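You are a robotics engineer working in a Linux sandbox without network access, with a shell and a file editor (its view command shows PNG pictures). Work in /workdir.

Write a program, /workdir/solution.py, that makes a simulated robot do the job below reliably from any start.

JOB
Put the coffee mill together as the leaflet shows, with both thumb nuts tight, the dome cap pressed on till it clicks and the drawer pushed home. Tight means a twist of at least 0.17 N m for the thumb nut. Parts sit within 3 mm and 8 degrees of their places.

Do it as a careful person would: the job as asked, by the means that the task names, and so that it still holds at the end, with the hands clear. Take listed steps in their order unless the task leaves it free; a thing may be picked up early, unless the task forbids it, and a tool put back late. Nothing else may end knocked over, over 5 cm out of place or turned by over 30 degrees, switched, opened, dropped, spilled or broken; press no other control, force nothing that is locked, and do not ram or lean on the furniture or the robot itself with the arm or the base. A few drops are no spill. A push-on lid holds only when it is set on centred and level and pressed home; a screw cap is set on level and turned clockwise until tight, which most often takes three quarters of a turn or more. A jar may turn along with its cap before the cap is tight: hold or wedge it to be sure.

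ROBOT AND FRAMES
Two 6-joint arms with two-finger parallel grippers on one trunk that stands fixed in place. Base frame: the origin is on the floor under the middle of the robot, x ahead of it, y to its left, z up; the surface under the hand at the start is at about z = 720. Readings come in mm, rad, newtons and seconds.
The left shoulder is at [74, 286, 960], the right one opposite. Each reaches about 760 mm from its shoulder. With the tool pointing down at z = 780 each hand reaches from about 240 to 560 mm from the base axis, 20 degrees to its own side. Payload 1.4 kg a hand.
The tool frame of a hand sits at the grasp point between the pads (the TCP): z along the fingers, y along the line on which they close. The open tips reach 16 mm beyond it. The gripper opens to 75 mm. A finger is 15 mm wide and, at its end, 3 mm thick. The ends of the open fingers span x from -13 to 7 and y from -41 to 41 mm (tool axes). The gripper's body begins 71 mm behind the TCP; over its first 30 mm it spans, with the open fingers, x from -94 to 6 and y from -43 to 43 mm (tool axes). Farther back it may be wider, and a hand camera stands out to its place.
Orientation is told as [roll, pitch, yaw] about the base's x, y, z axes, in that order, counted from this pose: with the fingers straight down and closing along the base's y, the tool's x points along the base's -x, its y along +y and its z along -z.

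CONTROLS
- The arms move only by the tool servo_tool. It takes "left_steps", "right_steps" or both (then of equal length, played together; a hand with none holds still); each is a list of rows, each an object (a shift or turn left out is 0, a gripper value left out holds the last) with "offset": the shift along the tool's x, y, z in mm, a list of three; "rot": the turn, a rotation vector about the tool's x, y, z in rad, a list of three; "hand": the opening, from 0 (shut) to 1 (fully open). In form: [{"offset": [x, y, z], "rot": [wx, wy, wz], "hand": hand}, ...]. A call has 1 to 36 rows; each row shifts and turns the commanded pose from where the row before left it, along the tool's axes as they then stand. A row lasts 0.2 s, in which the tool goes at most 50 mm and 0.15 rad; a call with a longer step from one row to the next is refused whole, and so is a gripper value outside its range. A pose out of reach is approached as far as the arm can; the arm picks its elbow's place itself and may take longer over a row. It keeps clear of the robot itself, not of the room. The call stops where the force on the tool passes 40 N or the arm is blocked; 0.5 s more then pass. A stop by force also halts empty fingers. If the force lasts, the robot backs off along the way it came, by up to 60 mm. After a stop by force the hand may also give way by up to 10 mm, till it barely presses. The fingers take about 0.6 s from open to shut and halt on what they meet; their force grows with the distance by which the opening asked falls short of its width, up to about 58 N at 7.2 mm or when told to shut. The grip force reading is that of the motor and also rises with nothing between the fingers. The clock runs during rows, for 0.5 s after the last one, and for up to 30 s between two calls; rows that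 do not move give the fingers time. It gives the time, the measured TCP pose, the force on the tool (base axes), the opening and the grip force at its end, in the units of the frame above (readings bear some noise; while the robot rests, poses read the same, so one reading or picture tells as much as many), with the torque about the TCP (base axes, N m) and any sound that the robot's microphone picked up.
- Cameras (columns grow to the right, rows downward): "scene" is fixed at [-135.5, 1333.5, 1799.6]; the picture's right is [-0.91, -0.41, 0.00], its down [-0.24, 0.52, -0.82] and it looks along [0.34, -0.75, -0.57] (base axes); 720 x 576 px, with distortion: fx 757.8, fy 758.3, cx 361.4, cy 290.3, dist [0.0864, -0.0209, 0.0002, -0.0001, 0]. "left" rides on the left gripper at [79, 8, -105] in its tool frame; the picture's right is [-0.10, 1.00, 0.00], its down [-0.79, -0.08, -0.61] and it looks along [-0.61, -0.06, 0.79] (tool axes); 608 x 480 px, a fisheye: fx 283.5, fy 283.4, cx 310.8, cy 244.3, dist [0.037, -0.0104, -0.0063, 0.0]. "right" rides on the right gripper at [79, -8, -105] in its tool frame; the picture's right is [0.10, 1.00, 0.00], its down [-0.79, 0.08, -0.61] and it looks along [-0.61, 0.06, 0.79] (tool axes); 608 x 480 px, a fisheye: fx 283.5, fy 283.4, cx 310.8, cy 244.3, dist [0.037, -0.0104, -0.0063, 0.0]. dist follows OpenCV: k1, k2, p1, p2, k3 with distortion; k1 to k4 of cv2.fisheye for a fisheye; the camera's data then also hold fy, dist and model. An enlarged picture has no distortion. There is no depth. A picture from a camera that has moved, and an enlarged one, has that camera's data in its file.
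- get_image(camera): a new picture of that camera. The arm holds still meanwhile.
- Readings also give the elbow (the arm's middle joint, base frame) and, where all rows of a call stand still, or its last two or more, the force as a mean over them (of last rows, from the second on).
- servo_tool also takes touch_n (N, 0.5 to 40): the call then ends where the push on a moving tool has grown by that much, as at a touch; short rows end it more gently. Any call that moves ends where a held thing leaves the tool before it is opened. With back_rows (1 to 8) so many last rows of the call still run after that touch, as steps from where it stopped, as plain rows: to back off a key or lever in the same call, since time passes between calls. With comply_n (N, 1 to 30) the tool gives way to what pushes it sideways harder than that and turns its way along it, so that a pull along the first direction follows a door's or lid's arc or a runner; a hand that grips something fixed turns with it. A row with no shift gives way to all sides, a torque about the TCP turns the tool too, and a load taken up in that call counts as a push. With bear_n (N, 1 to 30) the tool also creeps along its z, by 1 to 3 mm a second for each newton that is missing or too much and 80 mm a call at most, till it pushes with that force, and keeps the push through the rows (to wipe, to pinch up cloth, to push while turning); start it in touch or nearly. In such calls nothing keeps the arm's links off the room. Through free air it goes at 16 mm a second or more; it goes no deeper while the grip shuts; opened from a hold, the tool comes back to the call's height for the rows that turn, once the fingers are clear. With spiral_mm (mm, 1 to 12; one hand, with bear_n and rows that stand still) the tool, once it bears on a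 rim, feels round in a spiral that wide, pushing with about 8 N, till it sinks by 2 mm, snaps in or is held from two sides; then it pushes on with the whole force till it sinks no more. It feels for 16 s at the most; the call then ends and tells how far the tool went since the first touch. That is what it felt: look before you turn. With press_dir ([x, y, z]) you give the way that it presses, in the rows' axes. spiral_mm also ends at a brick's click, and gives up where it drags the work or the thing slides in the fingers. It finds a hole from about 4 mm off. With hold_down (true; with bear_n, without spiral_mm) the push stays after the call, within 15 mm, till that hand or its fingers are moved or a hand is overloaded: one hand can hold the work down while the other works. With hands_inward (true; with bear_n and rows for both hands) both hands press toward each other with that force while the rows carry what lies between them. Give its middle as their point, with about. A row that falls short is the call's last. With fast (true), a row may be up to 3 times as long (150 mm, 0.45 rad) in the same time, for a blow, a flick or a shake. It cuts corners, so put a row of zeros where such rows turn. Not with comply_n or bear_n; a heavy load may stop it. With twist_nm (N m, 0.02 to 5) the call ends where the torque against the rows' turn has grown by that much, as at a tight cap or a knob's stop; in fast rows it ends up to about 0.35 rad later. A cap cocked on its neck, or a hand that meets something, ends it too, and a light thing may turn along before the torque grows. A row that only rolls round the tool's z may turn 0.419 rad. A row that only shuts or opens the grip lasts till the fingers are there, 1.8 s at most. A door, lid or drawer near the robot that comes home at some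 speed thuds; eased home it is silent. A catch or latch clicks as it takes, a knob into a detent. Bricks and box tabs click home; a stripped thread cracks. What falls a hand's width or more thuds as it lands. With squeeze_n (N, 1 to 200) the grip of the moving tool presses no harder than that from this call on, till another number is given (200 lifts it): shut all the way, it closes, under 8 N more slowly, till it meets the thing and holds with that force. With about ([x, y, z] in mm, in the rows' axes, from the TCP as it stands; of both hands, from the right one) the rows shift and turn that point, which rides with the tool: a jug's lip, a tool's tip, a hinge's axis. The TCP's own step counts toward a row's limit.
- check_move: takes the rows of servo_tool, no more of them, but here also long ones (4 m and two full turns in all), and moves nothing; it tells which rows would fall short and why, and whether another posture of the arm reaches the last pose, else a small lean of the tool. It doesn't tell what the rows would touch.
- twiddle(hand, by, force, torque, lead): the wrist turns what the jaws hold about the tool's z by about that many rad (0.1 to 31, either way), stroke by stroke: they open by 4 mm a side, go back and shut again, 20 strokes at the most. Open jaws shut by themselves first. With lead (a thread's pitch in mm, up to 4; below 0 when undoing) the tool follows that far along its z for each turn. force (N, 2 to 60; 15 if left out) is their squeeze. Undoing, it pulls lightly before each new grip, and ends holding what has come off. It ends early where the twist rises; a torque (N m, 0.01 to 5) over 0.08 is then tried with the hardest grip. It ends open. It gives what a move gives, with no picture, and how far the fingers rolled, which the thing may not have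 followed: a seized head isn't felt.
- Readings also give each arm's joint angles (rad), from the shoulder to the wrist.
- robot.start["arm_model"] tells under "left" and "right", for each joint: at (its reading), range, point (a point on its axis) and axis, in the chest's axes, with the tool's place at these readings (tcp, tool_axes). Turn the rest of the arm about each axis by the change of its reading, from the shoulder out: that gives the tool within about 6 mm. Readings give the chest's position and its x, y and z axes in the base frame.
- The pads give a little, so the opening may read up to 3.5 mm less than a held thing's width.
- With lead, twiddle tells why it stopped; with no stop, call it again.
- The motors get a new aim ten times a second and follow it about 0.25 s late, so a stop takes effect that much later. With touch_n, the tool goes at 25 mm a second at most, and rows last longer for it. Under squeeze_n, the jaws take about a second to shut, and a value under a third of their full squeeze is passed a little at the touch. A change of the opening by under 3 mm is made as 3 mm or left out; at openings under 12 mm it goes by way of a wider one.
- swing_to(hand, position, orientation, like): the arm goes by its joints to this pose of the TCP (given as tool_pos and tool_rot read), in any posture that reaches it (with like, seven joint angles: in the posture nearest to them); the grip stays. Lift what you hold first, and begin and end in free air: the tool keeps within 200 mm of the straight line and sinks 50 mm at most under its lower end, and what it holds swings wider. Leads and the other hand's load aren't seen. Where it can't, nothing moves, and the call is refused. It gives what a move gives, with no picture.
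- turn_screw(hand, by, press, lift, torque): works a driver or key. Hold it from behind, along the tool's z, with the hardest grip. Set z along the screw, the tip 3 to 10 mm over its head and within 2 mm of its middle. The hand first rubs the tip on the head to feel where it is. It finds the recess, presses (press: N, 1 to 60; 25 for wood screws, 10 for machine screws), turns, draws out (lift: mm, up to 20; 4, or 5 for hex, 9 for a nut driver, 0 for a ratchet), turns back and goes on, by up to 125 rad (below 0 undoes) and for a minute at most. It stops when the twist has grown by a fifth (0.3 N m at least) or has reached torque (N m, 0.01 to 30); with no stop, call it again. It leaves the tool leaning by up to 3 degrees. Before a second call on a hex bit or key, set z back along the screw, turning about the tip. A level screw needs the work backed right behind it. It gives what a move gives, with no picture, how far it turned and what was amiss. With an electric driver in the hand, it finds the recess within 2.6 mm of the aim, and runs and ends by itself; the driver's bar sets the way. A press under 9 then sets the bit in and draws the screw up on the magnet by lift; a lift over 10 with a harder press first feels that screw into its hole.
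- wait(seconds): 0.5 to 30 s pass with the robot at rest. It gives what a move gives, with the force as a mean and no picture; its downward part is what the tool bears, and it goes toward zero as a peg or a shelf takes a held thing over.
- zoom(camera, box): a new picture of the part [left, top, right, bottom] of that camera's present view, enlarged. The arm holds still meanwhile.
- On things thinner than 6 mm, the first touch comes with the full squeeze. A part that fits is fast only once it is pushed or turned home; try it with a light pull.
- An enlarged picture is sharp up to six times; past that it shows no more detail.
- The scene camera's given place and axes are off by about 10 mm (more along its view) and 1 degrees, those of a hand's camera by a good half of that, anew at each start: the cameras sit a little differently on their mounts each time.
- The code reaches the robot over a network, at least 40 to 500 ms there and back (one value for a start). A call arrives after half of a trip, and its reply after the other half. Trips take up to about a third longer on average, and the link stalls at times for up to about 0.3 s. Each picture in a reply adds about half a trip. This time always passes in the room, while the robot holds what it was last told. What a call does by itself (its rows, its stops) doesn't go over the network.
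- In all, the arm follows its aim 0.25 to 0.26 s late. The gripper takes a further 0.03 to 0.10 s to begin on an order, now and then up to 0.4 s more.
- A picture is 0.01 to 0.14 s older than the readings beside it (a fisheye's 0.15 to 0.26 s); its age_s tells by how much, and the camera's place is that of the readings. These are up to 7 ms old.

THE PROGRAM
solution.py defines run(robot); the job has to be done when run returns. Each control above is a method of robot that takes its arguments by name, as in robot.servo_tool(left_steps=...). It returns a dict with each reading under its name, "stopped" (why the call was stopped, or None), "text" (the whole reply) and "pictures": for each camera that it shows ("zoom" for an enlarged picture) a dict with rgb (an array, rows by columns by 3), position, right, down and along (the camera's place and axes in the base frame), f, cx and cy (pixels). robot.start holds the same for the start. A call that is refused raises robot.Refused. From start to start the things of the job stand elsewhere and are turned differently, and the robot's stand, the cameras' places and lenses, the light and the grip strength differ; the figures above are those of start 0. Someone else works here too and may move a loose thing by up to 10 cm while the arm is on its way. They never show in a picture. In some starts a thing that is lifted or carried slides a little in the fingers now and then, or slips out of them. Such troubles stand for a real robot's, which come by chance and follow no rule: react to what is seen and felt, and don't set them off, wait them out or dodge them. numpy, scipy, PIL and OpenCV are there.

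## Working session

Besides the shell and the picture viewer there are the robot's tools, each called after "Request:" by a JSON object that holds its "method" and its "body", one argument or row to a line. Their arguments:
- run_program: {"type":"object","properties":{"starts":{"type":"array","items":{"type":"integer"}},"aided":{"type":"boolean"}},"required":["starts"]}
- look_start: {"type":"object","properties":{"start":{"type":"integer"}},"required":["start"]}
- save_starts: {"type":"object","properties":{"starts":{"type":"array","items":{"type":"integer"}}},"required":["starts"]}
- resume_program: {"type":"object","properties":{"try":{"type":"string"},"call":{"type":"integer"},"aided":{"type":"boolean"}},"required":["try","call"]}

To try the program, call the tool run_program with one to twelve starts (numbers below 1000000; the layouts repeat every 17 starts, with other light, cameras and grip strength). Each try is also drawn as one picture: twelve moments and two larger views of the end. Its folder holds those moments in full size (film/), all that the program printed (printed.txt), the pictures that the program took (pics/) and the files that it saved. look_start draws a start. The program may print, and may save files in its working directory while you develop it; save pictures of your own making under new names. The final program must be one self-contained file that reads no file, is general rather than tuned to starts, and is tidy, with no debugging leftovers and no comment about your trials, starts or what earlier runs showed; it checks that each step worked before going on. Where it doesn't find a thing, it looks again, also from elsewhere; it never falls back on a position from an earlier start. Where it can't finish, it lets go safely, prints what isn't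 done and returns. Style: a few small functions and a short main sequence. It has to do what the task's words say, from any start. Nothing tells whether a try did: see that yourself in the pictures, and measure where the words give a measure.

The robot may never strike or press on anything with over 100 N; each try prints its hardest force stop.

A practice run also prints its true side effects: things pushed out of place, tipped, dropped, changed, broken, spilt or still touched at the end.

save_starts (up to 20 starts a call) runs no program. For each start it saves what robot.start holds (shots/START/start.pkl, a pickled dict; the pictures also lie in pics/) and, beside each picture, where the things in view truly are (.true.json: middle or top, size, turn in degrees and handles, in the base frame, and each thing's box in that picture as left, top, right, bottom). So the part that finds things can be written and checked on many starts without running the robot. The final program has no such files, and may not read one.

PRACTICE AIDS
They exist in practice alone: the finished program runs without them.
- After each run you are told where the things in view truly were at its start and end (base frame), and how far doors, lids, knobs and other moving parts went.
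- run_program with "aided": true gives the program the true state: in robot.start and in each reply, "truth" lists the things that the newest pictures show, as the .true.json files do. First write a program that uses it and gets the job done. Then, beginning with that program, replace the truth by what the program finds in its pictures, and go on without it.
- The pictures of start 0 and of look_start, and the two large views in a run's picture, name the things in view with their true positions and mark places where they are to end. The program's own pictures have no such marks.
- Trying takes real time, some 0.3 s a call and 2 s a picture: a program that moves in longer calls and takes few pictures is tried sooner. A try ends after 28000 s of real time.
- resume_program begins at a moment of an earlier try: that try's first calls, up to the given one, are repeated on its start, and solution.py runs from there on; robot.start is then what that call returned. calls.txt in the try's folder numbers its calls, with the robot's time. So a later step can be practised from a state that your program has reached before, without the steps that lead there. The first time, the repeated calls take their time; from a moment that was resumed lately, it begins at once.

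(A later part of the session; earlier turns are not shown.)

```bash
cd /workdir; cat src/j_steps.py
```

```text
# ---------------------------------------------------------------- putting parts in from above

def tool_for(shop, arm, height):
    """The tool pose that has the held part at that height over its seat."""
    part = shop.held(arm)
    return part.goal(shop, height) @ inv(part.local)


def line_up(shop, arm, target, within=.9):
    """Looks and corrects until the tool is at target(), a pose that depends on what is seen. Gives whether it is near."""
    for k in range(4):
        shop.see_mill(arm)
        error = diff(arm.pose(), target())
        log('   line up', error * DEG)  # DEV
        if length(error[:2]) < within and abs(error[2]) < 3 and length(error[3:]) < .025 or k == 3:
            return length(error[:2]) < 3
        arm.settle(target(), .7 * within, height=2.5)


def feel_round(shop, arm, width):
    """Presses lightly and rubs the part to and fro over the way in, along the arm, while it sweeps across, till it sinks."""
    part = shop.held(arm)
    height, centre, rows = part.miss(shop)[2], part.pose[:3, 3], np.arange(1, 73)
    T, along = tool_for(shop, arm, height), unit((centre - arm.errors[6:9]) * [1, 1, 0])
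    rub, sweep = np.sin(rows * np.pi / 3) * (3 + .3 * width), np.interp(rows, [0, 18, 54, 72], [0, width, -width, 0])
    poses = pose(np.outer(rub, along) + np.outer(sweep, np.cross(Z, along))) @ turned(T, part.twist * np.sin(rows * np.pi / 6), centre)
    arm.force = (part.weight - 2) * Z
    arm.go(T)
    for some in np.split(poses, 4):
        arm.go(*some)
        if part.miss(shop)[2] < height - 4:
            break
    arm.go(*(pose(shift * along) @ T for shift in (2, 0, -1.5, 0, 1, 0)))
    arm.trim(LEVEL)


def descend(shop, arm, goal):
    """Lowers the held part toward the height goal over its seat, in small steps at first. Gives whether it got there."""
    part = shop.held(arm)
    arm.force = part.weight * Z
    aim = start = height = part.miss(shop)[2]
    while height > goal + (1 if goal <= part.entry else 3):
        if height - aim > 7 + part.weight / 2:
            return False
        aim = max(aim - (4 if start - height < 12 else 9), min(aim - 3, goal))
        arm.go(tool_for(shop, arm, aim), step=2.5)
        log('   sink', part.miss(shop) * DEG, arm.read('wrist_force'))  # DEV
        if part.miss(shop)[2] < height - 1.5:
            arm.trim(LEVEL)
        height = part.miss(shop)[2]
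    return True


def sink(shop, arm, goal):
    """Works the held part down to the height goal over its seat. Gives whether it got there."""
    part, widths = shop.held(arm), [3, 4.5, 6, 7]
    while not descend(shop, arm, goal):
        if len(widths) < 4 or part.miss(shop)[2] < goal + 4:
            shop.see_mill(arm)
            shop.see_held(arm)
        log('   stuck', part.miss(shop) * DEG)  # DEV
        if part.miss(shop)[2] < goal + (2 if len(widths) == 4 else 4.5):
            break
        if not widths:
            return False
        feel_round(shop, arm, widths.pop(0))
        log('   felt', part.miss(shop) * DEG, arm.read('wrist_force'), 'bias', arm.bias[:3])  # DEV
    return True


def enter(shop, arm):
    """Lowers the held part from halt to halt into its seat. Gives whether it is seen to be there."""
    part = shop.held(arm)
    for height, goal in zip(part.halts, [*part.halts[1:], part.entry]):
        lined_up = height > 80 or line_up(shop, arm, lambda: tool_for(shop, arm, height))
        if not (lined_up and sink(shop, arm, goal)):
            return False
    shop.see_mill(arm)
    shop.see_held(arm)
    log('   entered', part.miss(shop) * DEG)  # DEV
    return length(part.miss(shop)[:2]) < 4.5


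def lower_in(shop, arm):
    """Brings the held part over its seat, lines it up and lowers it in."""
    part = shop.held(arm)
    shop.travel(arm, tool_for(shop, arm, part.halts[0] + 8))
    for _ in range(3):
        shop.see_mill(arm)
        shop.see_held(arm)
        arm.settle(tool_for(shop, arm, part.halts[0]), 1, height=2.5)
        if enter(shop, arm):
            return
        arm.force, arm.bias = part.weight * Z, np.zeros(6)
        arm.go(lifted(arm.pose(), 12), tool_for(shop, arm, part.halts[0] + 12), step=5)
        arm.resync()
    raise Trouble(f'the {part.name} does not go in')


def press_on(shop, arm, clicks):
    """Presses the held cap straight down in short pushes, each harder than the last, till it clicks."""
    cap = shop.held(arm)
    checkpoint(shop, 'cap_on')  # DEV
    arm.force = -4 * Z
    arm.go(tool_for(shop, arm, 2))
    T = tool_for(shop, arm, 0)
    for force in 14, 20, 26, 32, 38:
        ramp = np.linspace(force, 4, int(np.ceil((force - 4) / 5.5)), endpoint=False)
        forces = np.outer(np.r_[ramp[::-1], ramp, 4], -Z)
        if arm.clicks > clicks or length(cap.miss(shop)[:3]) > 10:
            return
        arm.play([T] * len(forces), forces=forces)
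        log('   press', force, cap.miss(shop) * DEG, arm.read('wrist_force'), arm.gap())  # DEV


def aim_crank(shop, crank):
    """Turns the crank by its knob till it points the way that the leaflet shows."""
    def wrong_by():
        return np.clip(heading(inv(shop.mill.pose() @ crank.seat) @ crank.pose), -.7, .7)

    for _ in range(7):
        log('   crank off', wrong_by() * 57.3, 'lean', lean(crank.pose) * 57.3)  # DEV
        if abs(wrong_by()) < .05:
            return
        i = np.flatnonzero((crank.grasps[:, 0, 3] > 50) & np.isfinite(crank.shut_out(crank.pose)))
        T, terrain = crank.pose @ crank.grasps[i], shop.terrain(crank)
        costs = [crank.flaws[i] + effort(arm, terrain, T, 40, turned(T, -wrong_by(), crank.pose[:3, 3])) for arm in shop.arms]
        side, k = np.unravel_index(np.argmin(costs), np.shape(costs))
        arm = shop.arms[side]
        reach_for(shop, arm, crank, crank.grasps[i[k]], 40)
        shop.see_mill(arm)
        arm.grip(18)
        arc = turned(arm.pose(), np.linspace(0, -wrong_by(), 6)[1:], crank.pose[:3, 3])
        crank.pose = turned(crank.pose, -wrong_by(), crank.pose[:3, 3])
        arm.go(*arc, step=5)
        arm.settle(arc[-1], 1, 2, height=5)
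        arm.grip(40)
        arm.settle(lifted(arm.pose(), 25), 5)
        shop.see_mill(arm)
        if not shop.see(arm, crank):
            raise Moved(crank)
    raise Trouble('the crank does not stay turned')


# ---------------------------------------------------------------- the drawer

def slide_in(shop, arm):
    """Enters the drawer corner first, straightens it and slides it in as far as the fingers allow."""
    part = shop.held(arm)

    def target(x, y, z, yaw):
        swing = pose(92 * X) @ spin(Z, yaw) @ spin(Y, np.interp(x, [-80, -65], [.04, .01])) @ pose(-92 * X)
        return shop.mill.pose() @ pose([x, y, z]) @ part.seat @ swing @ inv(part.local)

    shop.travel(arm, target(-116, 0, 25, 0))
    shop.see_mill(arm)
    shop.see_held(arm)
    arm.settle(target(-120, 3, 7, .11), 1.5)
    arm.go(target(-104, 3, 7, .11))
    line_up(shop, arm, lambda: target(-104, 3, 5, .11), 1.2)
    arm.bias[2] = 0
    for x, y, yaw in (-104, 3, .11), (-96, 3, .11), (-90, 3, .11), (-90, -3, .11), (-82, -2, .055), (-74, -1, 0), (-66, 0, 0), (-58, 0, 0), (-50, 0, 0):
        T = target(x, y, -5, yaw)
        for k in range(3):
            arm.go(T, step=4)
            if length(diff(T, arm.pose())[:2]) < 1.5:
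                break
            arm.trim(LEVEL)
        log('   slide', x, k, part.miss(shop) * DEG, arm.read('wrist_force'))  # DEV
        if length(diff(T, arm.pose())[:2]) > 6:
            break
    shop.see_mill(arm)
    if not part.is_in(shop):
        arm.relax()
        arm.go(pose([-25, 0, 0]) @ arm.pose(), target(-120, 0, 10, 0), step=5)
        raise Trouble('the drawer does not go in')


def push_home(shop, drawer):
    """Pushes on the drawer's knob with the side of a shut finger, in short steps."""
    def pusher(arm, out):
        knob = np.array([out - 26.3, 0, 22.8])
        return (shop.mill.pose() @ drawer.seat @ pose(knob) @ spin(Y, -.25) @ tool((0, 0, 0), -arm.sign * np.pi / 2, .3)
                @ pose([5, -5.1 * arm.sign, -2]))

    if drawer.miss(shop)[0] > -1.2:
        return
    start, terrain = drawer.miss(shop)[0] - 22, shop.terrain(drawer)
    arm = min(shop.arms, key=lambda a: effort(a, terrain, pusher(a, start)[None], 0, pusher(a, 0)[None])[0])
    shop.travel(arm, pusher(arm, start), 0)
    out, stalls = np.inf, 0
    while stalls < 5:
        shop.see_mill(arm)
        if not shop.see(arm, drawer):
            raise Moved(drawer)
        sagging = drawer.miss(shop)[0] < min(out + 1, -25)
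        stalls, out = stalls + (drawer.miss(shop)[0] < out + 1), drawer.miss(shop)[0]
        log('   drawer out', drawer.miss(shop) * DEG, arm.read('wrist_force'))  # DEV
        if out > -1.2:
            break
        if sagging:
            arm.bias = np.zeros(6)
            arm.settle(lifted(pusher(arm, out - 6), -7), 2)
            arm.go(lifted(pusher(arm, out + 6), -7), step=4)
        arm.settle(lifted(pusher(arm, min(out + 20, 3.5)), 2 * sagging), 2, 4)
        finger = (inv(shop.mill.pose()) @ (arm.pose() - pusher(arm, 0)))[0, 3]
        drawer.pose = pose(shop.mill.pose()[:3, 0] * np.clip(finger - out, 0, -out)) @ drawer.pose
    arm.bias = np.zeros(6)
    arm.go(pusher(arm, out - 22))
    if out < -2.5:
        raise Trouble('the drawer sticks')


# ---------------------------------------------------------------- the nuts

NUT_OPEN, NUT_LIGHT, NUT_FIRM, PITCH = 38, 20.5, 16, 1.15


def best_stroke(shop, nut):
    """The arm, the grasp and the first and last heading of a long, easy stroke on the nut."""
    terrain, headings, strokes = shop.terrain(nut), np.radians(np.arange(180, -181, -5)), []
    for arm in shop.arms:
        for tilt in np.radians(np.arange(0, 61, 6)):
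            grasp = tool((0, 0, 9), 0., tilt) @ pose(-np.array(pad_spots(tilt, 10)[2]))
            T = shop.mill.pose() @ pose(nut.seat[:3, 3] + 2 * Z) @ spin(Z, headings) @ grasp
            costs = effort(arm, terrain, T, NUT_OPEN, T) + np.where((arm.room(T) > [.15, .15, .12, .15, .15, .15]).all(1), 0, 30)
            for steps in range(3, 19):
                worst = np.lib.stride_tricks.sliding_window_view(costs, steps + 1).max(1)
                k = worst.argmin()
                strokes.append((worst[k] + 130 / steps, arm, grasp, headings[k], headings[k + steps]))
    return min(strokes, key=lambda stroke: stroke[0])[1:]


def stroke(arm, poses, firm):
    """Grips the nut, turns it through the poses, lets go and turns back. Gives the twist that it met, and why it stopped early."""
    limit, arm.force = .25 if firm else .15, -1.5 * Z
    stopped = arm.play(poses[[0, *range(len(poses))]], NUT_FIRM if firm else NUT_LIGHT, twist_nm=limit)
    twist = limit + .13 if 'torque' in (stopped or '') else arm.read('wrist_torque')[2]
    log('   firm' if firm else '   light', 'gap', arm.gap(), 'off', diff(arm.pose(), poses[-1]) * DEG, 'M', twist, 'grip', arm.read('finger_force'))  # DEV
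    if stopped:
        arm.relax()
        arm.grip(NUT_OPEN)
    else:
        arm.force = 0 * Z
        arm.play(poses[[-1, *range(len(poses) - 1, -1, -1 - firm), 0]], NUT_OPEN)
        arm.trim(.5 * EVERY)
    return twist, stopped


def tighten(shop, nut):
    """Screws the nut down with long, light strokes and then short, firm ones, till several of those have met a high twist."""
    arm, grasp, first, last = best_stroke(shop, nut)
    log('stroke', arm.side, 'tilt', 180 - lean(grasp) * 57.3, first * 57.3, last * 57.3)  # DEV

    def at(angles):
        return pose(nut.pose[:3, 3], shop.mill.pose()[:3, :3]) @ spin(Z, angles) @ grasp

    def look():
        shop.see_mill(arm)
        if not (shop.see(arm, nut) and nut.is_in(shop)):
            raise Moved(nut)

    astride, firm, proof, twists = False, False, 0, [.09]
    for _ in range(22):
        if not astride:
            shop.travel(arm, lifted(at(first), 18), NUT_OPEN)
            look()
        arm.settle(at(first), 1.5, 3)
        look()
        for _ in range(6):
            astride = arm.settle(at(first), 2.2, 3, height=2.5)
            if not astride:
                log('   astray', diff(arm.pose(), at(first)) * DEG)  # DEV
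                break
            firm = firm or proof > 0 or nut.miss(shop)[2] < 2.4
            angle = min(first - last, RNG.uniform(.25, .5) if proof else RNG.uniform(.5, .75) if firm else 2)
            twist, stopped = stroke(arm, at(np.linspace(first, first - angle, 2 + int(angle / (.08 if firm else .13)))), firm)
            rise = twist - min(.13, np.median(twists))
            if nut.miss(shop)[2] < 4.5:
                proof += max(int(rise > .14) + int(rise > .28), bool(stopped and proof))
            twists.append(twist)
            astride = not stopped
            if stopped or proof >= 3:
                break
            nut.pose = lifted(nut.pose, -np.clip(nut.miss(shop)[2], 0, PITCH * angle / 2 / np.pi))
        if proof >= 3:
            break
    arm.settle(lifted(arm.pose(), 25), 5)
    look()
    if proof < 3 or nut.miss(shop)[2] > 4.5:
        raise Trouble('the nut is not down')
```

```bash
cd /workdir; cat src/k_job.py src/i_hand.py
```

```text
# ---------------------------------------------------------------- the job

SIGHTS = [((-200, 200, 190), -.3, .2), ((-150, 130, 120), -1., 0.), ((-170, 20, 100), .3, .1),
          ((-60, 200, 130), -1.2, .3), ((-30, 20, 70), -.5, .7)]
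TRIES = 14


def calibrate(shop, arm):
    """Learns how the camera sits on the hand and, from several views of the bench, how the arm errs."""
    camera_known = False
    for k, (place, yaw, tilt) in enumerate(3 * SIGHTS):
        place = np.multiply(place, [1, arm.sign, 1]) + (k >= len(SIGHTS)) * RNG.uniform([-40, -40, 0], 40)
        shop.travel(arm, drawn_in(arm, tool(place, yaw * arm.sign, tilt)))
        camera_known = camera_known or arm.calibrate_camera()
        if camera_known and arm.find_bench() and len(arm.sightings) == len(SIGHTS):
            log(arm.side, k, arm.lens[:3, 3], arm.errors[:6] * 57, arm.errors[6:9], arm.errors[9:] * 57)  # DEV
            return
    raise Lost('the case is nowhere to be seen')


def prepare(shop):
    for arm in shop.arms:
        calibrate(shop, arm)
    checkpoint(shop, 'cal')  # DEV
    for k, centre in enumerate(LOOKOUTS):
        if k < 3 or len(shop.known()) < len(shop.parts):
            scan(shop, centre, 0)
    checkpoint(shop, 'found')  # DEV


def empty_hand(shop, arm):
    """Sets down what the hand still holds, or notes that it is gone."""
    part = shop.held(arm)
    if arm.force.any() or arm.applied[:3].any():
        arm.relax()
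    if part is not None and arm.gap() < 1.5:
        part.forget()
    elif part is not None:
        arm.force = part.weight * Z
        if length(part.miss(shop)[:3]) < 115:
            arm.settle(pose(shop.mill.pose()[:3, :3] @ part.way_out()) @ arm.pose(), 6)
        slid = [lifted(arm.pose() @ spin(Y, a) @ part.local, -d) for d in np.arange(0, part.radius, 10) for a in (0, -.3, .3, -.6, .6)]
        T, score = fit(arm.look(part.centre(), 2 * part.radius), part.shape, slid, ABOUT, shop.covers(arm, part), 6, 800 * len(slid))
        log('   slid', score, diff(T, part.pose) * DEG)  # DEV
        part.pose = T if score > SEEN else lifted(part.pose, -part.radius / 2)
        plan = Planner(shop, part).lay_down(arm)
        set_down(shop, arm, plan.place if np.isfinite(plan.cost) else grounded(part, part.pose))
    elif arm.gap() > 1.5 and arm.read('finger_force') > 5:
        arm.grip(arm.gap() + SLACK)


def move(shop, part, plan):
    """Carries the part into the mill, or to the place on the bench that the plan names."""
    G = part.grasps[plan.grasp]  # DEV
    log('PLAN', part.name, plan.arm.side, 'cost', plan.cost, 'G', G[:3, 3], 'tilt', 180 - lean(G) * 57.3, 'w', part.widths[plan.grasp], 'place', None if plan.place is None else plan.place[:3, 3])  # DEV
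    try:
        pick(shop, part, plan)
        if plan.place is not None:
            return set_down(shop, plan.arm, plan.place)
        part.seat = plan.seat
        checkpoint(shop, f'{part.name}_held')  # DEV
        part.put_in(shop, plan.arm)
    except Trouble:
        part.shun(plan.grasp)
        raise
    release(shop, plan.arm, 45 if isinstance(part, Drawer) else 28)
    shop.see_mill(plan.arm)
    if not shop.see(plan.arm, part):
        raise Moved(part)
    log('  miss', part.miss(shop) * DEG)  # DEV
    checkpoint(shop, f'{part.name}_in')  # DEV


def advance(shop, part):
    """Takes the next step that the part needs. Gives whether it is done."""
    for arm in shop.arms:
        empty_hand(shop, arm)
    if shop.mill.lost:
        search_mill(shop, part, RNG.uniform(-.6, .6))
    if part.local is None:
        find(shop, part)
    if part.is_in(shop):
        part.finish(shop)
        return True
    for other in [*in_the_way(shop, part), part, *neighbours(shop, part)]:
        plan = plan_for(shop, other, aside=other is not part)
        if np.isfinite(plan.cost):
            move(shop, other, plan)
            return False
        log('NO PLAN', other.name, other.pose[:3, 3], lean(other.pose) * 57.3)  # DEV
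    raise Moved(part)


def mount(shop, part):
    for _ in range(TRIES):
        try:
            if advance(shop, part):
                part.hand_to(shop.mill)
                checkpoint(shop, f'{shop.parts.index(part)}{part.name}')  # DEV
                return True
        except Trouble as trouble:
            print(f'Trying again: {trouble}.')
            if isinstance(trouble, Moved):
                trouble.part.forget()
    return False


def check_over(shop, part):
    """Looks once more at a part that may have shifted since it went in, and sets it right."""
    for k in range(4):
        try:
            arm = overlook(shop, part.centre()[:2] - [40, 0], k * RNG.uniform(-.2, .2), part.centre()[2] + 110, .5)
            shop.see_mill(arm, wide=k > 0)
            if not shop.see(arm, part):
                raise Moved(part)
            log('  final', part.name, part.miss(shop) * DEG)  # DEV
            return part.finish(shop)
        except Trouble as trouble:
            print(f'Checking again: {trouble}.')
    part.hand_to(None)


def withdraw(shop):
    """Lets go of whatever the hands hold and takes them clear."""
    for arm in shop.arms:
        for step in empty_hand, Workshop.park:
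            try:
                step(shop, arm)
            except Trouble as trouble:
                print(f'While withdrawing: {trouble}.')


def run(robot):
    shop = Workshop(robot)
    try:
        prepare(shop)
        if all(part.carrier is shop.mill or mount(shop, part) for part in shop.parts):
            for name in 'crank', 'drawer':
                check_over(shop, shop.part(name))
    except (Trouble, Lost) as trouble:
        print(f'Stopping: {trouble}.')
    withdraw(shop)
    missing = [part.name for part in shop.parts if part.carrier is not shop.mill]
    print(f'Not done: {", ".join(missing)}.' if missing else 'The coffee mill is put together.')


# ---------------------------------------------------------------- choosing grasps and places

Plan = namedtuple('Plan', 'cost arm grasp seat place')
NO_PLAN = Plan(np.inf, None, None, None, None)
LANE = (-205, -60, -58, 58)


def cheapest(plans):
    return min(plans, key=lambda plan: plan.cost, default=NO_PLAN)


def in_lane(shop, P):
    """Which points lie where the drawer has to pass."""
    return within(apply(inv(shop.mill.pose()), P), LANE)


def in_the_way(shop, part):
    """The other loose parts that lie in the drawer's lane, and small ones that the growing mill would shut in."""
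    def blocks(other):
        P = apply(other.pose, other.points)
        by_the_case = np.abs(apply(inv(shop.mill.pose()), other.centre())[:2]).max() < 100 and P[:, 2].min() < BOARD + 8
        return other.radius < SMALL and by_the_case or isinstance(part, Drawer) and (in_lane(shop, P) & (P[:, 2] > BOARD + 2)).any()

    return [p for p in shop.known(part) if p.carrier is None and blocks(p)]


def neighbours(shop, part):
    """The loose parts that lie close by this one, the nearest first."""
    gaps = {p: length(p.centre() - part.centre()) - p.radius - part.radius for p in shop.known(part) if p.carrier is None}
    return sorted((p for p in gaps if gaps[p] < 40), key=gaps.get)


def free_spots(shop, terrain, part, count):
    """Level, bare spots with room round them, spread over the part of the bench that the hands reach."""
    places = cell_places()
    bare = (terrain.heights < ground(places) + 1) & ~in_lane(shop, np.dstack([places, terrain.heights]))
    level = cv2.morphologyEx(ground(places), cv2.MORPH_GRADIENT, disc(1)) == 0
    room, flat = (cv2.distanceTransform(m.astype(np.uint8), cv2.DIST_L2, 3) * CELL for m in (bare, level))
    reach = np.min([np.abs(length(places - arm.errors[6:8]) - 400) for arm in shop.arms], 0)
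    merit = np.minimum(room - part.radius, 60) - .2 * reach - .3 * np.maximum(0, np.abs(places[..., 1]) - 250)
    merit -= .5 * np.maximum(0, -200 - places[..., 0])
    merit[(room < part.radius + 10) | (flat < part.radius + 5)] = -np.inf
    spots = []
    while len(spots) < count and np.isfinite(merit.max()):
        spots.append(places[np.unravel_index(merit.argmax(), CELLS)])
        merit[length(places - spots[-1]) < 90] = -np.inf
    return spots


class Planner:
    """Finds the easiest way to get a part into the mill, directly or by way of a place on the bench."""

    def __init__(self, shop, part):
        self.shop, self.part, self.terrain = shop, part, shop.terrain(part)
        self.seating = {arm: self.seating_costs(arm) for arm in shop.arms}

    def seating_costs(self, arm):
        """For each grasp and each seat, the cost of putting the part in."""
        part = self.part
        costs = np.full((len(part.grasps), part.turns), np.inf)
        i = np.flatnonzero(np.isfinite(part.shut_out(np.eye(4))))
        starts, ends = (places @ part.grasps[i, None] for places in part.way_in(self.shop))
        costs[i] = effort(arm, self.terrain, ends, part.widths[i, None] + LOOSE, starts)
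        steepness = unit(apply(part.grasps, arm.camera()[:3, 3]) - part.grasps[:, :3, 3])[:, 2]
        costs += 25 * np.maximum(0, steepness - .8)[:, None]
        return costs + isinstance(part, Drawer) * 4 * (np.pi - lean(part.grasps[:, None])) ** 2

    def picking_costs(self, arm, place, costs):
        """The costs of the grasps, with that of picking the part up from the place added."""
        i = np.flatnonzero(np.isfinite(costs))
        T, costs = place @ self.part.grasps[i], costs + self.part.flaws
        costs[i] += effort(arm, self.terrain, T, self.part.widths[i] + self.part.slack, lifted(T, 25))
        return costs

    def direct(self, place):
        plans, shut_out = [], self.part.shut_out(place)
        for arm, seating in self.seating.items():
            costs = self.picking_costs(arm, place, seating.min(1) + shut_out)
            k = costs.argmin()
            plans.append(Plan(costs[k], arm, k, self.part.seats[seating[k].argmin()], None))
        return cheapest(plans)

    def placing(self, arm, place, grasps, widths, costs):
        """The best of the grasps for setting the part down at the place, where it may sway the last bit by itself."""
        alike = place @ spin(Z, circle(self.part.turns))[:, None] @ grasps
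        sways = np.array([0, -.15, .15, -.3, .3])
        T = alike[lean(alike).round(3).argmax(0), np.arange(len(grasps)), None] @ spin(Y, sways)
        total = costs[:, None] + 25 * sways ** 2 + effort(arm, self.terrain, T, widths[:, None] + LOOSE, lifted(T, 25))
        k, j = np.unravel_index(total.argmin(), total.shape)
        return Plan(total[k, j], arm, k, None, grounded(self.part, T[k, j] @ inv(grasps[k])))

    def places(self, rest):
        return [grounded(self.part, pose([*spot, 0]) @ spin(Z, yaw + RNG.uniform(0, .5)) @ rest @ pose(-self.part.middle))
                for spot in free_spots(self.shop, self.terrain, self.part, 6) for yaw in circle(10)]

    def detour(self, rest):
        """A place on the bench, in that rest, from which the part is easier to get in, and the grasp that takes it there."""
        part, plans, places = self.part, [], self.places(rest)
        later = [min(self.direct(place).cost, 40 + 10 * place[0, 2]) + 5 * lean(rest) for place in places]
        fits = (lean(rest @ spin(Z, circle(part.turns))[:, None] @ part.grasps) > 1.85).any(0)
        shut_out = np.where(fits, part.shut_out(part.pose), np.inf)
        for arm in self.shop.arms:
            costs = self.picking_costs(arm, part.pose, shut_out)
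            i = np.argsort(costs)[:min(150, np.isfinite(costs).sum())]
            for place, cost in zip(places, later):
                if len(i) and cost < cheapest(plans).cost:
                    plan = self.placing(arm, place, part.grasps[i], part.widths[i], costs[i] + cost)
                    plans.append(plan._replace(grasp=i[plan.grasp]))
        return cheapest(plans)

    def lay_down(self, arm):
        """The best place for the part as it lies in the hand, upright if that can be."""
        grasp, width = inv(self.part.local)[None], np.array([self.part.width])
        return cheapest(self.placing(arm, lifted(place, 8), grasp, width, 10 * lean(place[None]))
                        for rest in self.part.rests for place in self.places(rest))

    def best(self, aside):
        """The direct way if it is easy and the part is not just to be put aside, else the easiest of all."""
        plan = NO_PLAN if aside else self.direct(self.part.pose)
        for rest in self.part.rests[lean(self.part.rests) < 2.1]:
            if plan.cost > 10 + 10 * lean(rest):
                plan = cheapest([plan, self.detour(rest)])
        return plan


def plan_for(shop, part, aside=False):
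    """Plans the part's next move, with the fingers opened less where there is little room."""
    flat = grounded(part, upright_or_resting(part, part.pose))
    shift, level = diff(flat, part.pose), np.ptp(ground(apply(flat, 1.2 * part.points))) == 0
    if part.radius < SMALL and level and length(shift[:3]) < 9 and length(shift[3:]) < .29:
        part.pose = flat
    planner, options = Planner(shop, part), []
    for slack, handicap in (SLACK, 0), (SLACK / 2, 15):
        for T in part.readings():
            if not options or min(option[0] for option in options) > 10 + handicap:
                part.slack, part.pose = slack, T
                plan = planner.best(aside)
                options.append((plan.cost + handicap, plan, slack, T))
    _, plan, part.slack, part.pose = min(options, key=lambda option: option[0])
    return plan


# ---------------------------------------------------------------- picking up and setting down

def reach_for(shop, arm, part, grasp, gap):
    """Brings the open hand round the part, steering it by what its camera sees."""
    planned = part.pose
    shop.travel(arm, lifted(planned @ grasp, 32), gap)
    see_to_pick(shop, arm, part)
    if length(diff(part.pose, planned)[:3]) > 14 or length(diff(part.pose, planned)[3:]) > .3:
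        raise Trouble(f'the {part.name} lies otherwise than it seemed')
    arm.settle(lifted(part.pose @ grasp, 20), 2, height=6)
    for _ in range(3):
        arm.settle(part.pose @ grasp, 1.2)
        if not shop.see(arm, part):
            raise Moved(part)
        log('   off', diff(arm.pose(), part.pose @ grasp) * DEG)  # DEV
        off = length(diff(arm.pose(), part.pose @ grasp)[:3])
        if off < 2.2:
            break
    if off > 5:
        raise Trouble(f'the hand does not get round the {part.name}')


def pick(shop, part, plan):
    """Takes the part and lifts it."""
    arm, width = plan.arm, part.widths[plan.grasp]
    reach_for(shop, arm, part, part.grasps[plan.grasp], width + 1.3 * part.slack)
    part.hand_to(arm)
    part.width = width
    arm.grip(0, FIRM)
    log('   gap', arm.gap())  # DEV
    arm.force = part.weight * Z
    above = lifted(arm.pose(), 30)
    arm.go(above, step=5)
    arm.settle(above, 6)
    shop.see_held(arm)


def release(shop, arm, rise=28):
    """Lets the held part go where it is and rises clear of it."""
    part = shop.held(arm)
    arm.relax()
    part.hand_to(None)
    arm.grip(part.width + LOOSE)
    arm.settle(lifted(arm.pose(), rise), 5)
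    return part


def set_down(shop, arm, place):
    """Lowers the held part over the place till it rests, and lets it go."""
    part = shop.held(arm)
    shop.travel(arm, lifted(place @ inv(part.local), 18))
    T, heights = lifted(place @ inv(part.local), 18), [np.inf, np.inf]
    while len(heights) < 20 and heights[-2] - arm.pose()[2, 3] > 3:
        heights.append(arm.pose()[2, 3])
        T = lifted(T, -6)
        arm.go(T, step=3)
    log('   set down', np.array(heights[2:]), diff(part.pose, place) * DEG)  # DEV
    release(shop, arm)
    part.pose = grounded(part, upright_or_resting(part, part.pose))
    if not shop.see(arm, part):
        raise Moved(part)


def upright_or_resting(part, T):
    """The pose into which the part sways when it is let go at T."""
    ups = part.rests[:, 2, :3] if part.turns == 1 else (part.rests[:, None] @ spin(Z, circle(part.turns)))[..., 2, :3].reshape(-1, 3)
    up = T[:3, :3] @ ups[(ups @ T[2, :3]).argmax()]
    centre = apply(T, part.middle)
    return pose(centre, turn(np.cross(up, Z))) @ pose(-centre) @ T
```

```bash
cd /workdir; cat src/d_arm.py src/g_work.py
```

```text
# ---------------------------------------------------------------- the arms

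OPEN, FIRM = 75., 200
STIFFNESS = np.array([80, 80, 80, 10, 10, 10]) * 1e3
MOST_BIAS = np.array([12, 12, 20, .07, .07, .07])
EVERY, LEVEL = np.ones(6), np.array([1, 1, 0, 1, 1, 1])
ERROR_SIZES = np.r_[np.full(6, .04), 300, 300, 10, np.full(3, .01)]


def camera_place(picture):
    return pose(picture['position'], np.c_[picture['right'], picture['down'], picture['along']])


def between(A, B, step, angle=.1):
    """Poses along the straight way from A to B."""
    d = diff(B, A)
    count = int(max(1, np.ceil(length(d[:3]) / step), np.ceil(length(d[3:]) / angle)))
    return np.array([nudge(A, d * k / count) for k in range(1, count + 1)])


def lead(q, force):
    """How far the soft joints have to be commanded beyond q for the tool to exert that force."""
    shifts = forward(q[..., None, :] + 1e-5 * np.eye(6))[..., :3, 3] - forward(q)[..., None, :3, 3]
    return (shifts * force[..., None, :]).sum(-1) / 1e-5 / STIFFNESS


class Arm:
    """One arm with its camera. It learns its joint offsets, its foot's place and its camera's turn from the bench."""

    def __init__(self, robot, side):
        self.robot, self.side, self.reply = robot, side, dict(robot.start)
        self.sign = 1 if side == 'left' else -1
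        self.foot = np.array([60, 300 * self.sign, 960.])
        self.errors = np.r_[np.zeros(6), self.foot - [550, 0, 805], np.zeros(3)]
        self.expected = self.errors.copy()
        picture = robot.start['pictures'][side]
        self.lens = inv(self.raw()) @ camera_place(picture)
        self.fisheye = View(picture, np.eye(4))
        self.sightings, self.clicks = [], 0
        self.reset()

    def reset(self):
        """aim is what the motors were told, goal what was meant by it: they differ by the bias and the force's lead."""
        self.aim, self.goal = self.raw(), joints(pose(-self.foot) @ self.raw())
        self.force, self.bias, self.applied = np.zeros(3), np.zeros(6), np.zeros(9)

    def call(self, name, **arguments):
        reply = getattr(self.robot, name)(**arguments)
        self.reply.update(reply)
        self.clicks += 'snap' in reply['text'] or 'click' in reply['text']
        return reply

    def read(self, name):
        return np.array(self.reply[f'{self.side}_{name}'], float)

    def raw(self):
        return pose(self.read('tool_pos'), Rotation.from_euler('xyz', self.read('tool_rot')).as_matrix() @ DOWN)

    def gap(self):
        return float(self.read('finger_gap'))

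    def angles(self):
        return joints(pose(-self.foot) @ self.raw()) + self.errors[:6]

    def forward(self, q):
        return pose(self.errors[6:9]) @ forward(q)

    def joints(self, T):
        return joints(pose(-self.errors[6:9]) @ T)

    def room(self, T):
        """How far each joint is from its limits at T."""
        q = self.joints(T) - self.errors[:6]
        return np.minimum(q - LIMITS[:, 0], LIMITS[:, 1] - q)

    def reaches(self, T):
        return self.room(T).min(-1) > 0

    def pose(self):
        return self.forward(self.angles())

    def camera(self):
        """The camera's place in the tool frame."""
        return pose(R=turn(self.errors[9:])) @ self.lens

    def body(self):
        return Shape(fingers(self.gap()), 50), self.pose()

    def aimed(self):
        return self.forward(self.goal + self.errors[:6])

    def play(self, poses, gap=None, forces=None, **options):
        """Commands the poses, one row each. Gives why it stopped early, if it did."""
        extras = np.linspace(self.applied, np.r_[self.force, self.bias], len(poses) + 1)[1:]
        if forces is not None:
            extras[:, :3] = forces
        q = self.joints(np.array([nudge(T, extra[3:]) for T, extra in zip(poses, extras)]))
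        q = np.clip(q + lead(q, extras[:, :3]) - self.errors[:6], *STOPS.T)
        aims = [self.aim, *(pose(self.foot) @ forward(q))]
        aims = np.concatenate([[self.aim], *(between(A, B, 48, .145) for A, B in zip(aims, aims[1:]))])
        steps = [diff(step, np.eye(4)) for step in inv(aims[:-1]) @ aims[1:]]
        rows = [{'offset': d[:3].tolist(), 'rot': d[3:].tolist()} for d in steps]
        if gap is not None:
            rows[0]['hand'] = float(np.clip(gap / OPEN, 0, 1))
        for k in range(0, len(rows), 36):
            stopped = self.servo(rows[k:k + 36], **options)
            if stopped:
                return stopped
        self.aim, self.goal, self.applied = aims[-1], self.joints(poses[-1]) - self.errors[:6], extras[-1]

    def servo(self, rows, **options):
        stopped = self.call('servo_tool', **{self.side + '_steps': rows}, **options)['stopped']
        if stopped:
            self.reset()
        return stopped

    def go(self, *poses, step=10, gap=None):
        """Commands straight lines through the poses."""
        corners = [self.aimed(), *poses]
        if self.play(np.concatenate([between(A, B, step) for A, B in zip(corners, corners[1:])]), gap):
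            raise Trouble('the hand met something')

    def trim(self, axes=EVERY):
        """Adds what the soft joints left of the last move to the bias, along those axes."""
        self.bias = np.clip(self.bias + .75 * np.multiply(axes, diff(self.aimed(), self.pose())), -MOST_BIAS, MOST_BIAS)

    def settle(self, T, within=.8, tries=5, height=None):
        """Goes straight to T and trims till it is within so much of it, and within height of its height."""
        height = height or 1.6 * within
        for k in range(tries + 1):
            error = diff(T, self.pose())
            level = abs(error[2]) < height
            if level and length(error[:2]) < within and length(error[3:]) < .015 * max(1, within):
                return True
            if k == tries:
                return False
            if length(diff(T, self.aimed())[:3]) < 4:
                self.trim(LEVEL if level else EVERY)
            self.go(T, step=np.clip(length(error[:3]) / 3, 3, 12))

    def relax(self):
        """Stops pressing."""
        self.force, self.bias = np.zeros(3), np.clip(self.bias, -3, 3) * LEVEL
        self.go(self.pose())

    def resync(self):
        """A stop or a row that fell short leaves the commanded pose unknown. A swing on the spot, in free air, sets it anew."""
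        angles = Rotation.from_matrix(self.aim[:3, :3] @ DOWN).as_euler('xyz')
        with contextlib.suppress(self.robot.Refused):
            self.call('swing_to', hand=self.side, position=self.aim[:3, 3].tolist(), orientation=angles.tolist(),
                      like=self.read('joint angles').tolist())

    def on_track(self):
        error = diff(self.pose(), self.aimed())
        return length(error[:2]) < 16 and abs(error[2]) < 30 and length(error[3:]) < .1

    def grip(self, gap, squeeze=FIRM):
        self.servo([{'hand': float(np.clip(gap / OPEN, 0, 1))}], squeeze_n=squeeze)

    def look(self, centre=None, radius=0):
        """The whole fisheye picture, or an enlarged one of a ball round centre."""
        place = self.pose() @ self.camera()
        if centre is None:
            reply = self.call('get_image', camera=self.side)
        else:
            wide = self.fisheye.moved(place)
            half = max(75, radius * wide.focus / length(centre - place[:3, 3]))
            middle = np.clip(wide.project(centre), half, wide.size - half)
            corners = np.clip([middle - half, middle + half], 0, wide.size)
            reply = self.call('zoom', camera=self.side, box=corners.ravel().astype(int).tolist())
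        return View(list(reply['pictures'].values())[0], self.pose() @ self.camera())

    def calibrate_camera(self):
        """Finds how the camera sits on the hand from pictures of the fingers."""
        sights = []
        for gap in (25, OPEN):
            self.grip(gap)
            view = self.look(self.pose()[:3, 3], 62).moved(inv(self.pose()))
            sights.append((view, Shape(fingers(self.gap()), 2), ()))
        sigma = (7, 5, 8, .01, .01, .01)
        starts = [T for view, shape, _ in sights for T, _ in search(view, shape, [np.eye(4)], sigma, (), 4, 20000)]
        T, score = max((refine(sights, T, sigma, np.eye(4), (18, 12, 6, 4)) for T in starts), key=lambda r: r[1])
        if score > .55:
            self.lens = inv(T) @ self.lens
        return score > .55

    def find_bench(self, covers=()):
        """Looks at the bench and corrects the arm's idea of where it is."""
        view = self.look()
        guesses, sigma = [np.eye(4)], (4, 4, 4, .015, .015, .015)
        if len(self.sightings) < 3:
            sigma = (20, 20, 12, .04, .04, .05)
        if not self.sightings:
            guesses = [pose([x, y, 0]) for x in range(-100, 101, 40) for y in range(-140, 141, 40)]
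        T, score = fit(view, BENCH, guesses, sigma, [self.body(), *covers], 6, 6000 * len(guesses[:8]))
        if score > .55:
            self.learn(inv(T) @ view.place)
        return score > .55

    def learn(self, camera):
        self.sightings.append((joints(pose(-self.foot) @ self.raw()), camera))
        q, cameras = map(np.array, zip(*self.sightings))

        def misfits(e):
            D = pose(e[6:9]) @ forward(q + e[:6]) @ pose(R=turn(e[9:])) @ self.lens @ inv(cameras)
            return np.c_[D[:, :3, 3] / 1.2, Rotation.from_matrix(D[:, :3, :3]).as_rotvec() / .005]

        self.errors = least_squares(lambda e: np.r_[misfits(e).ravel(), (e - self.expected) / ERROR_SIZES],
                                    self.errors, loss='soft_l1', f_scale=2, x_scale=np.minimum(ERROR_SIZES, 10)).x
        return length(misfits(self.errors)[:, :3]) * 1.2


# ---------------------------------------------------------------- the bench and what is on it

SEEN = .6
NEAR, ABOUT = np.array([2, 2, 2, .03, .03, .04]), np.array([5, 5, 4, .08, .08, .1])


class Mill:
    """The case, which carries the parts that are in place."""

    def __init__(self):
        self.place, self.shape, self.lost = np.eye(4), Shape(CASE, 50), False

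    def pose(self):
        return self.place


class Workshop:
    """The two arms and what is known of the bench."""

    def __init__(self, robot):
        self.arms = [Arm(robot, 'right'), Arm(robot, 'left')]
        self.parts, self.mill = make_parts(), Mill()
        self.heights = ground(cell_places())

    def part(self, name):
        return next(p for p in self.parts if p.name == name)

    def held(self, arm):
        return next((p for p in self.parts if p.carrier is arm), None)

    def known(self, without=None):
        return [p for p in self.parts if p.local is not None and p is not without]

    def spindle_offset(self):
        """How far the tip of the spindle leans off the middle of the case."""
        return apply(self.part('spindle').local, 88 * Z) * [1, 1, 0]

    def terrain(self, without=None):
        things = [apply(p.pose, p.points) for p in self.known(without) if p.carrier not in self.arms]
        x = cell_places()[..., 0]
        heights = np.select([x < self.arms[0].errors[6] + 105, x > 140], [95, 190], self.heights)
        return Terrain(heights, np.concatenate([apply(self.mill.pose(), CASE_POINTS), *things]))

    def covers(self, arm, without=None):
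        """The things that may hide others."""
        return [arm.body(), (self.mill.shape, self.mill.pose()), *((p.shape, p.pose) for p in self.known(without))]

    def travel(self, arm, T, gap=None):
        """Moves the hand to T, over whatever is in the way, once the other hand is parked."""
        for other in self.arms:
            if other is not arm:
                self.park(other)
        self.steer(arm, T, gap)

    def park(self, arm):
        T = tool(arm.errors[6:9] + [250, 150 * arm.sign, 50], .5 * arm.sign, .3)
        if length(diff(T, arm.pose())[:3]) > 30:
            self.steer(arm, T, None)

    def steer(self, arm, T, gap):
        part = self.held(arm)
        load = np.zeros((0, 3)) if part is None else apply(part.local, part.points[::1 + len(part.points) // 300])
        for _ in range(2):
            up, across, down = route(arm, self.terrain(), T, max(arm.gap(), gap or 0), load)
            arm.settle(up[-1], 6, 3)
            arm.resync()
            arm.settle(up[-1], 8, 3)
            arm.bias = np.zeros(6)
            if arm.play(paced(across, arm.aimed()) + paced(down, across[-1]) * (len(down) > 1), gap):
                raise Trouble('the hand was stopped on its way')
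            if arm.on_track():
                return
            log('   OFF TRACK', arm.side, diff(arm.pose(), arm.aimed()) * DEG, T[:3, 3])  # DEV
            arm.reset()
        raise Trouble('the hand does not get there')

    def see_mill(self, arm, wide=False):
        """Looks where the case stands now: near where it stood, or all round."""
        mounted = [p for p in self.parts if p.carrier is self.mill]
        shape = Shape(CASE + [apply(p.local, g) for p in mounted for g in p.shape.solids], 3, least=100)
        others = [arm.body(), *((p.shape, p.pose) for p in self.known() if p not in mounted)]
        view = arm.look()
        T, score = fit(view, shape, [levelled(self.mill.pose())], (5, 5, 2, .01, .01, .04), others, 3)
        if wide and score < .7:
            guesses = [levelled(self.mill.pose()) @ pose([x, y, 0]) @ spin(Z, yaw) for x in (-80, 0, 80) for y in (-80, 0, 80) for yaw in (-.4, 0, .4)]
            T, score = max((T, score), fit(view, shape, guesses, (30, 30, 2, .01, .01, .15), others, 8, 150000), key=lambda r: r[1])
        note(view, shape, T, others, 'mill', score, np.eye(4))  # DEV
        self.mill.lost = score < (.38 if length(diff(T, self.mill.pose())[:2]) < 6 and not wide else .55)
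        if self.mill.lost:
            raise Trouble('the case is not where it was')
        self.mill.place = T

    def see(self, arm, part, sigmas=(NEAR, ABOUT), view=None):
        """Looks closely at the part and corrects its pose. Gives whether it was there."""
        view = view or arm.look(part.centre(), part.radius + 15)
        for sigma in sigmas:
            T, score = fit(view, part.shape, [part.pose], sigma, self.covers(arm, part))
            note(view, part.shape, T, self.covers(arm, part), part.name, score, part.pose, self)  # DEV
            if score > SEEN:
                part.pose = part.like(T, part.pose)
                return True
        return False

    def see_held(self, arm):
        """Looks how the part lies in the hand, and how the spindle under it stands."""
        part, spindle = self.held(arm), self.part('spindle')
        view = arm.look(part.centre(), part.radius + 22)
        hidden = len(view.contour(part.shape, part.pose, self.covers(arm, part))[0]) < part.shape.least
        if arm.gap() < part.width - 4 - part.width / 10 or not (hidden or self.see(arm, part, view=view)):
            raise Trouble(f'the {part.name} has slipped')
        if isinstance(part, OnSpindle) and length(part.miss(self)[:3]) < 60 and part.miss(self)[2] > part.halts[0] - 3:
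            guesses = spindle.pose @ spin(Z, np.arange(-2, 4) * np.pi / 12)
            T, score = fit(view, spindle.shape, guesses, (.3, .3, .6, .012, .012, .1), self.covers(arm, spindle))
            note(view, spindle.shape, T, self.covers(arm, spindle), 'spindle', score, spindle.pose, self)  # DEV
            if score > SEEN:
                spindle.pose = T
```

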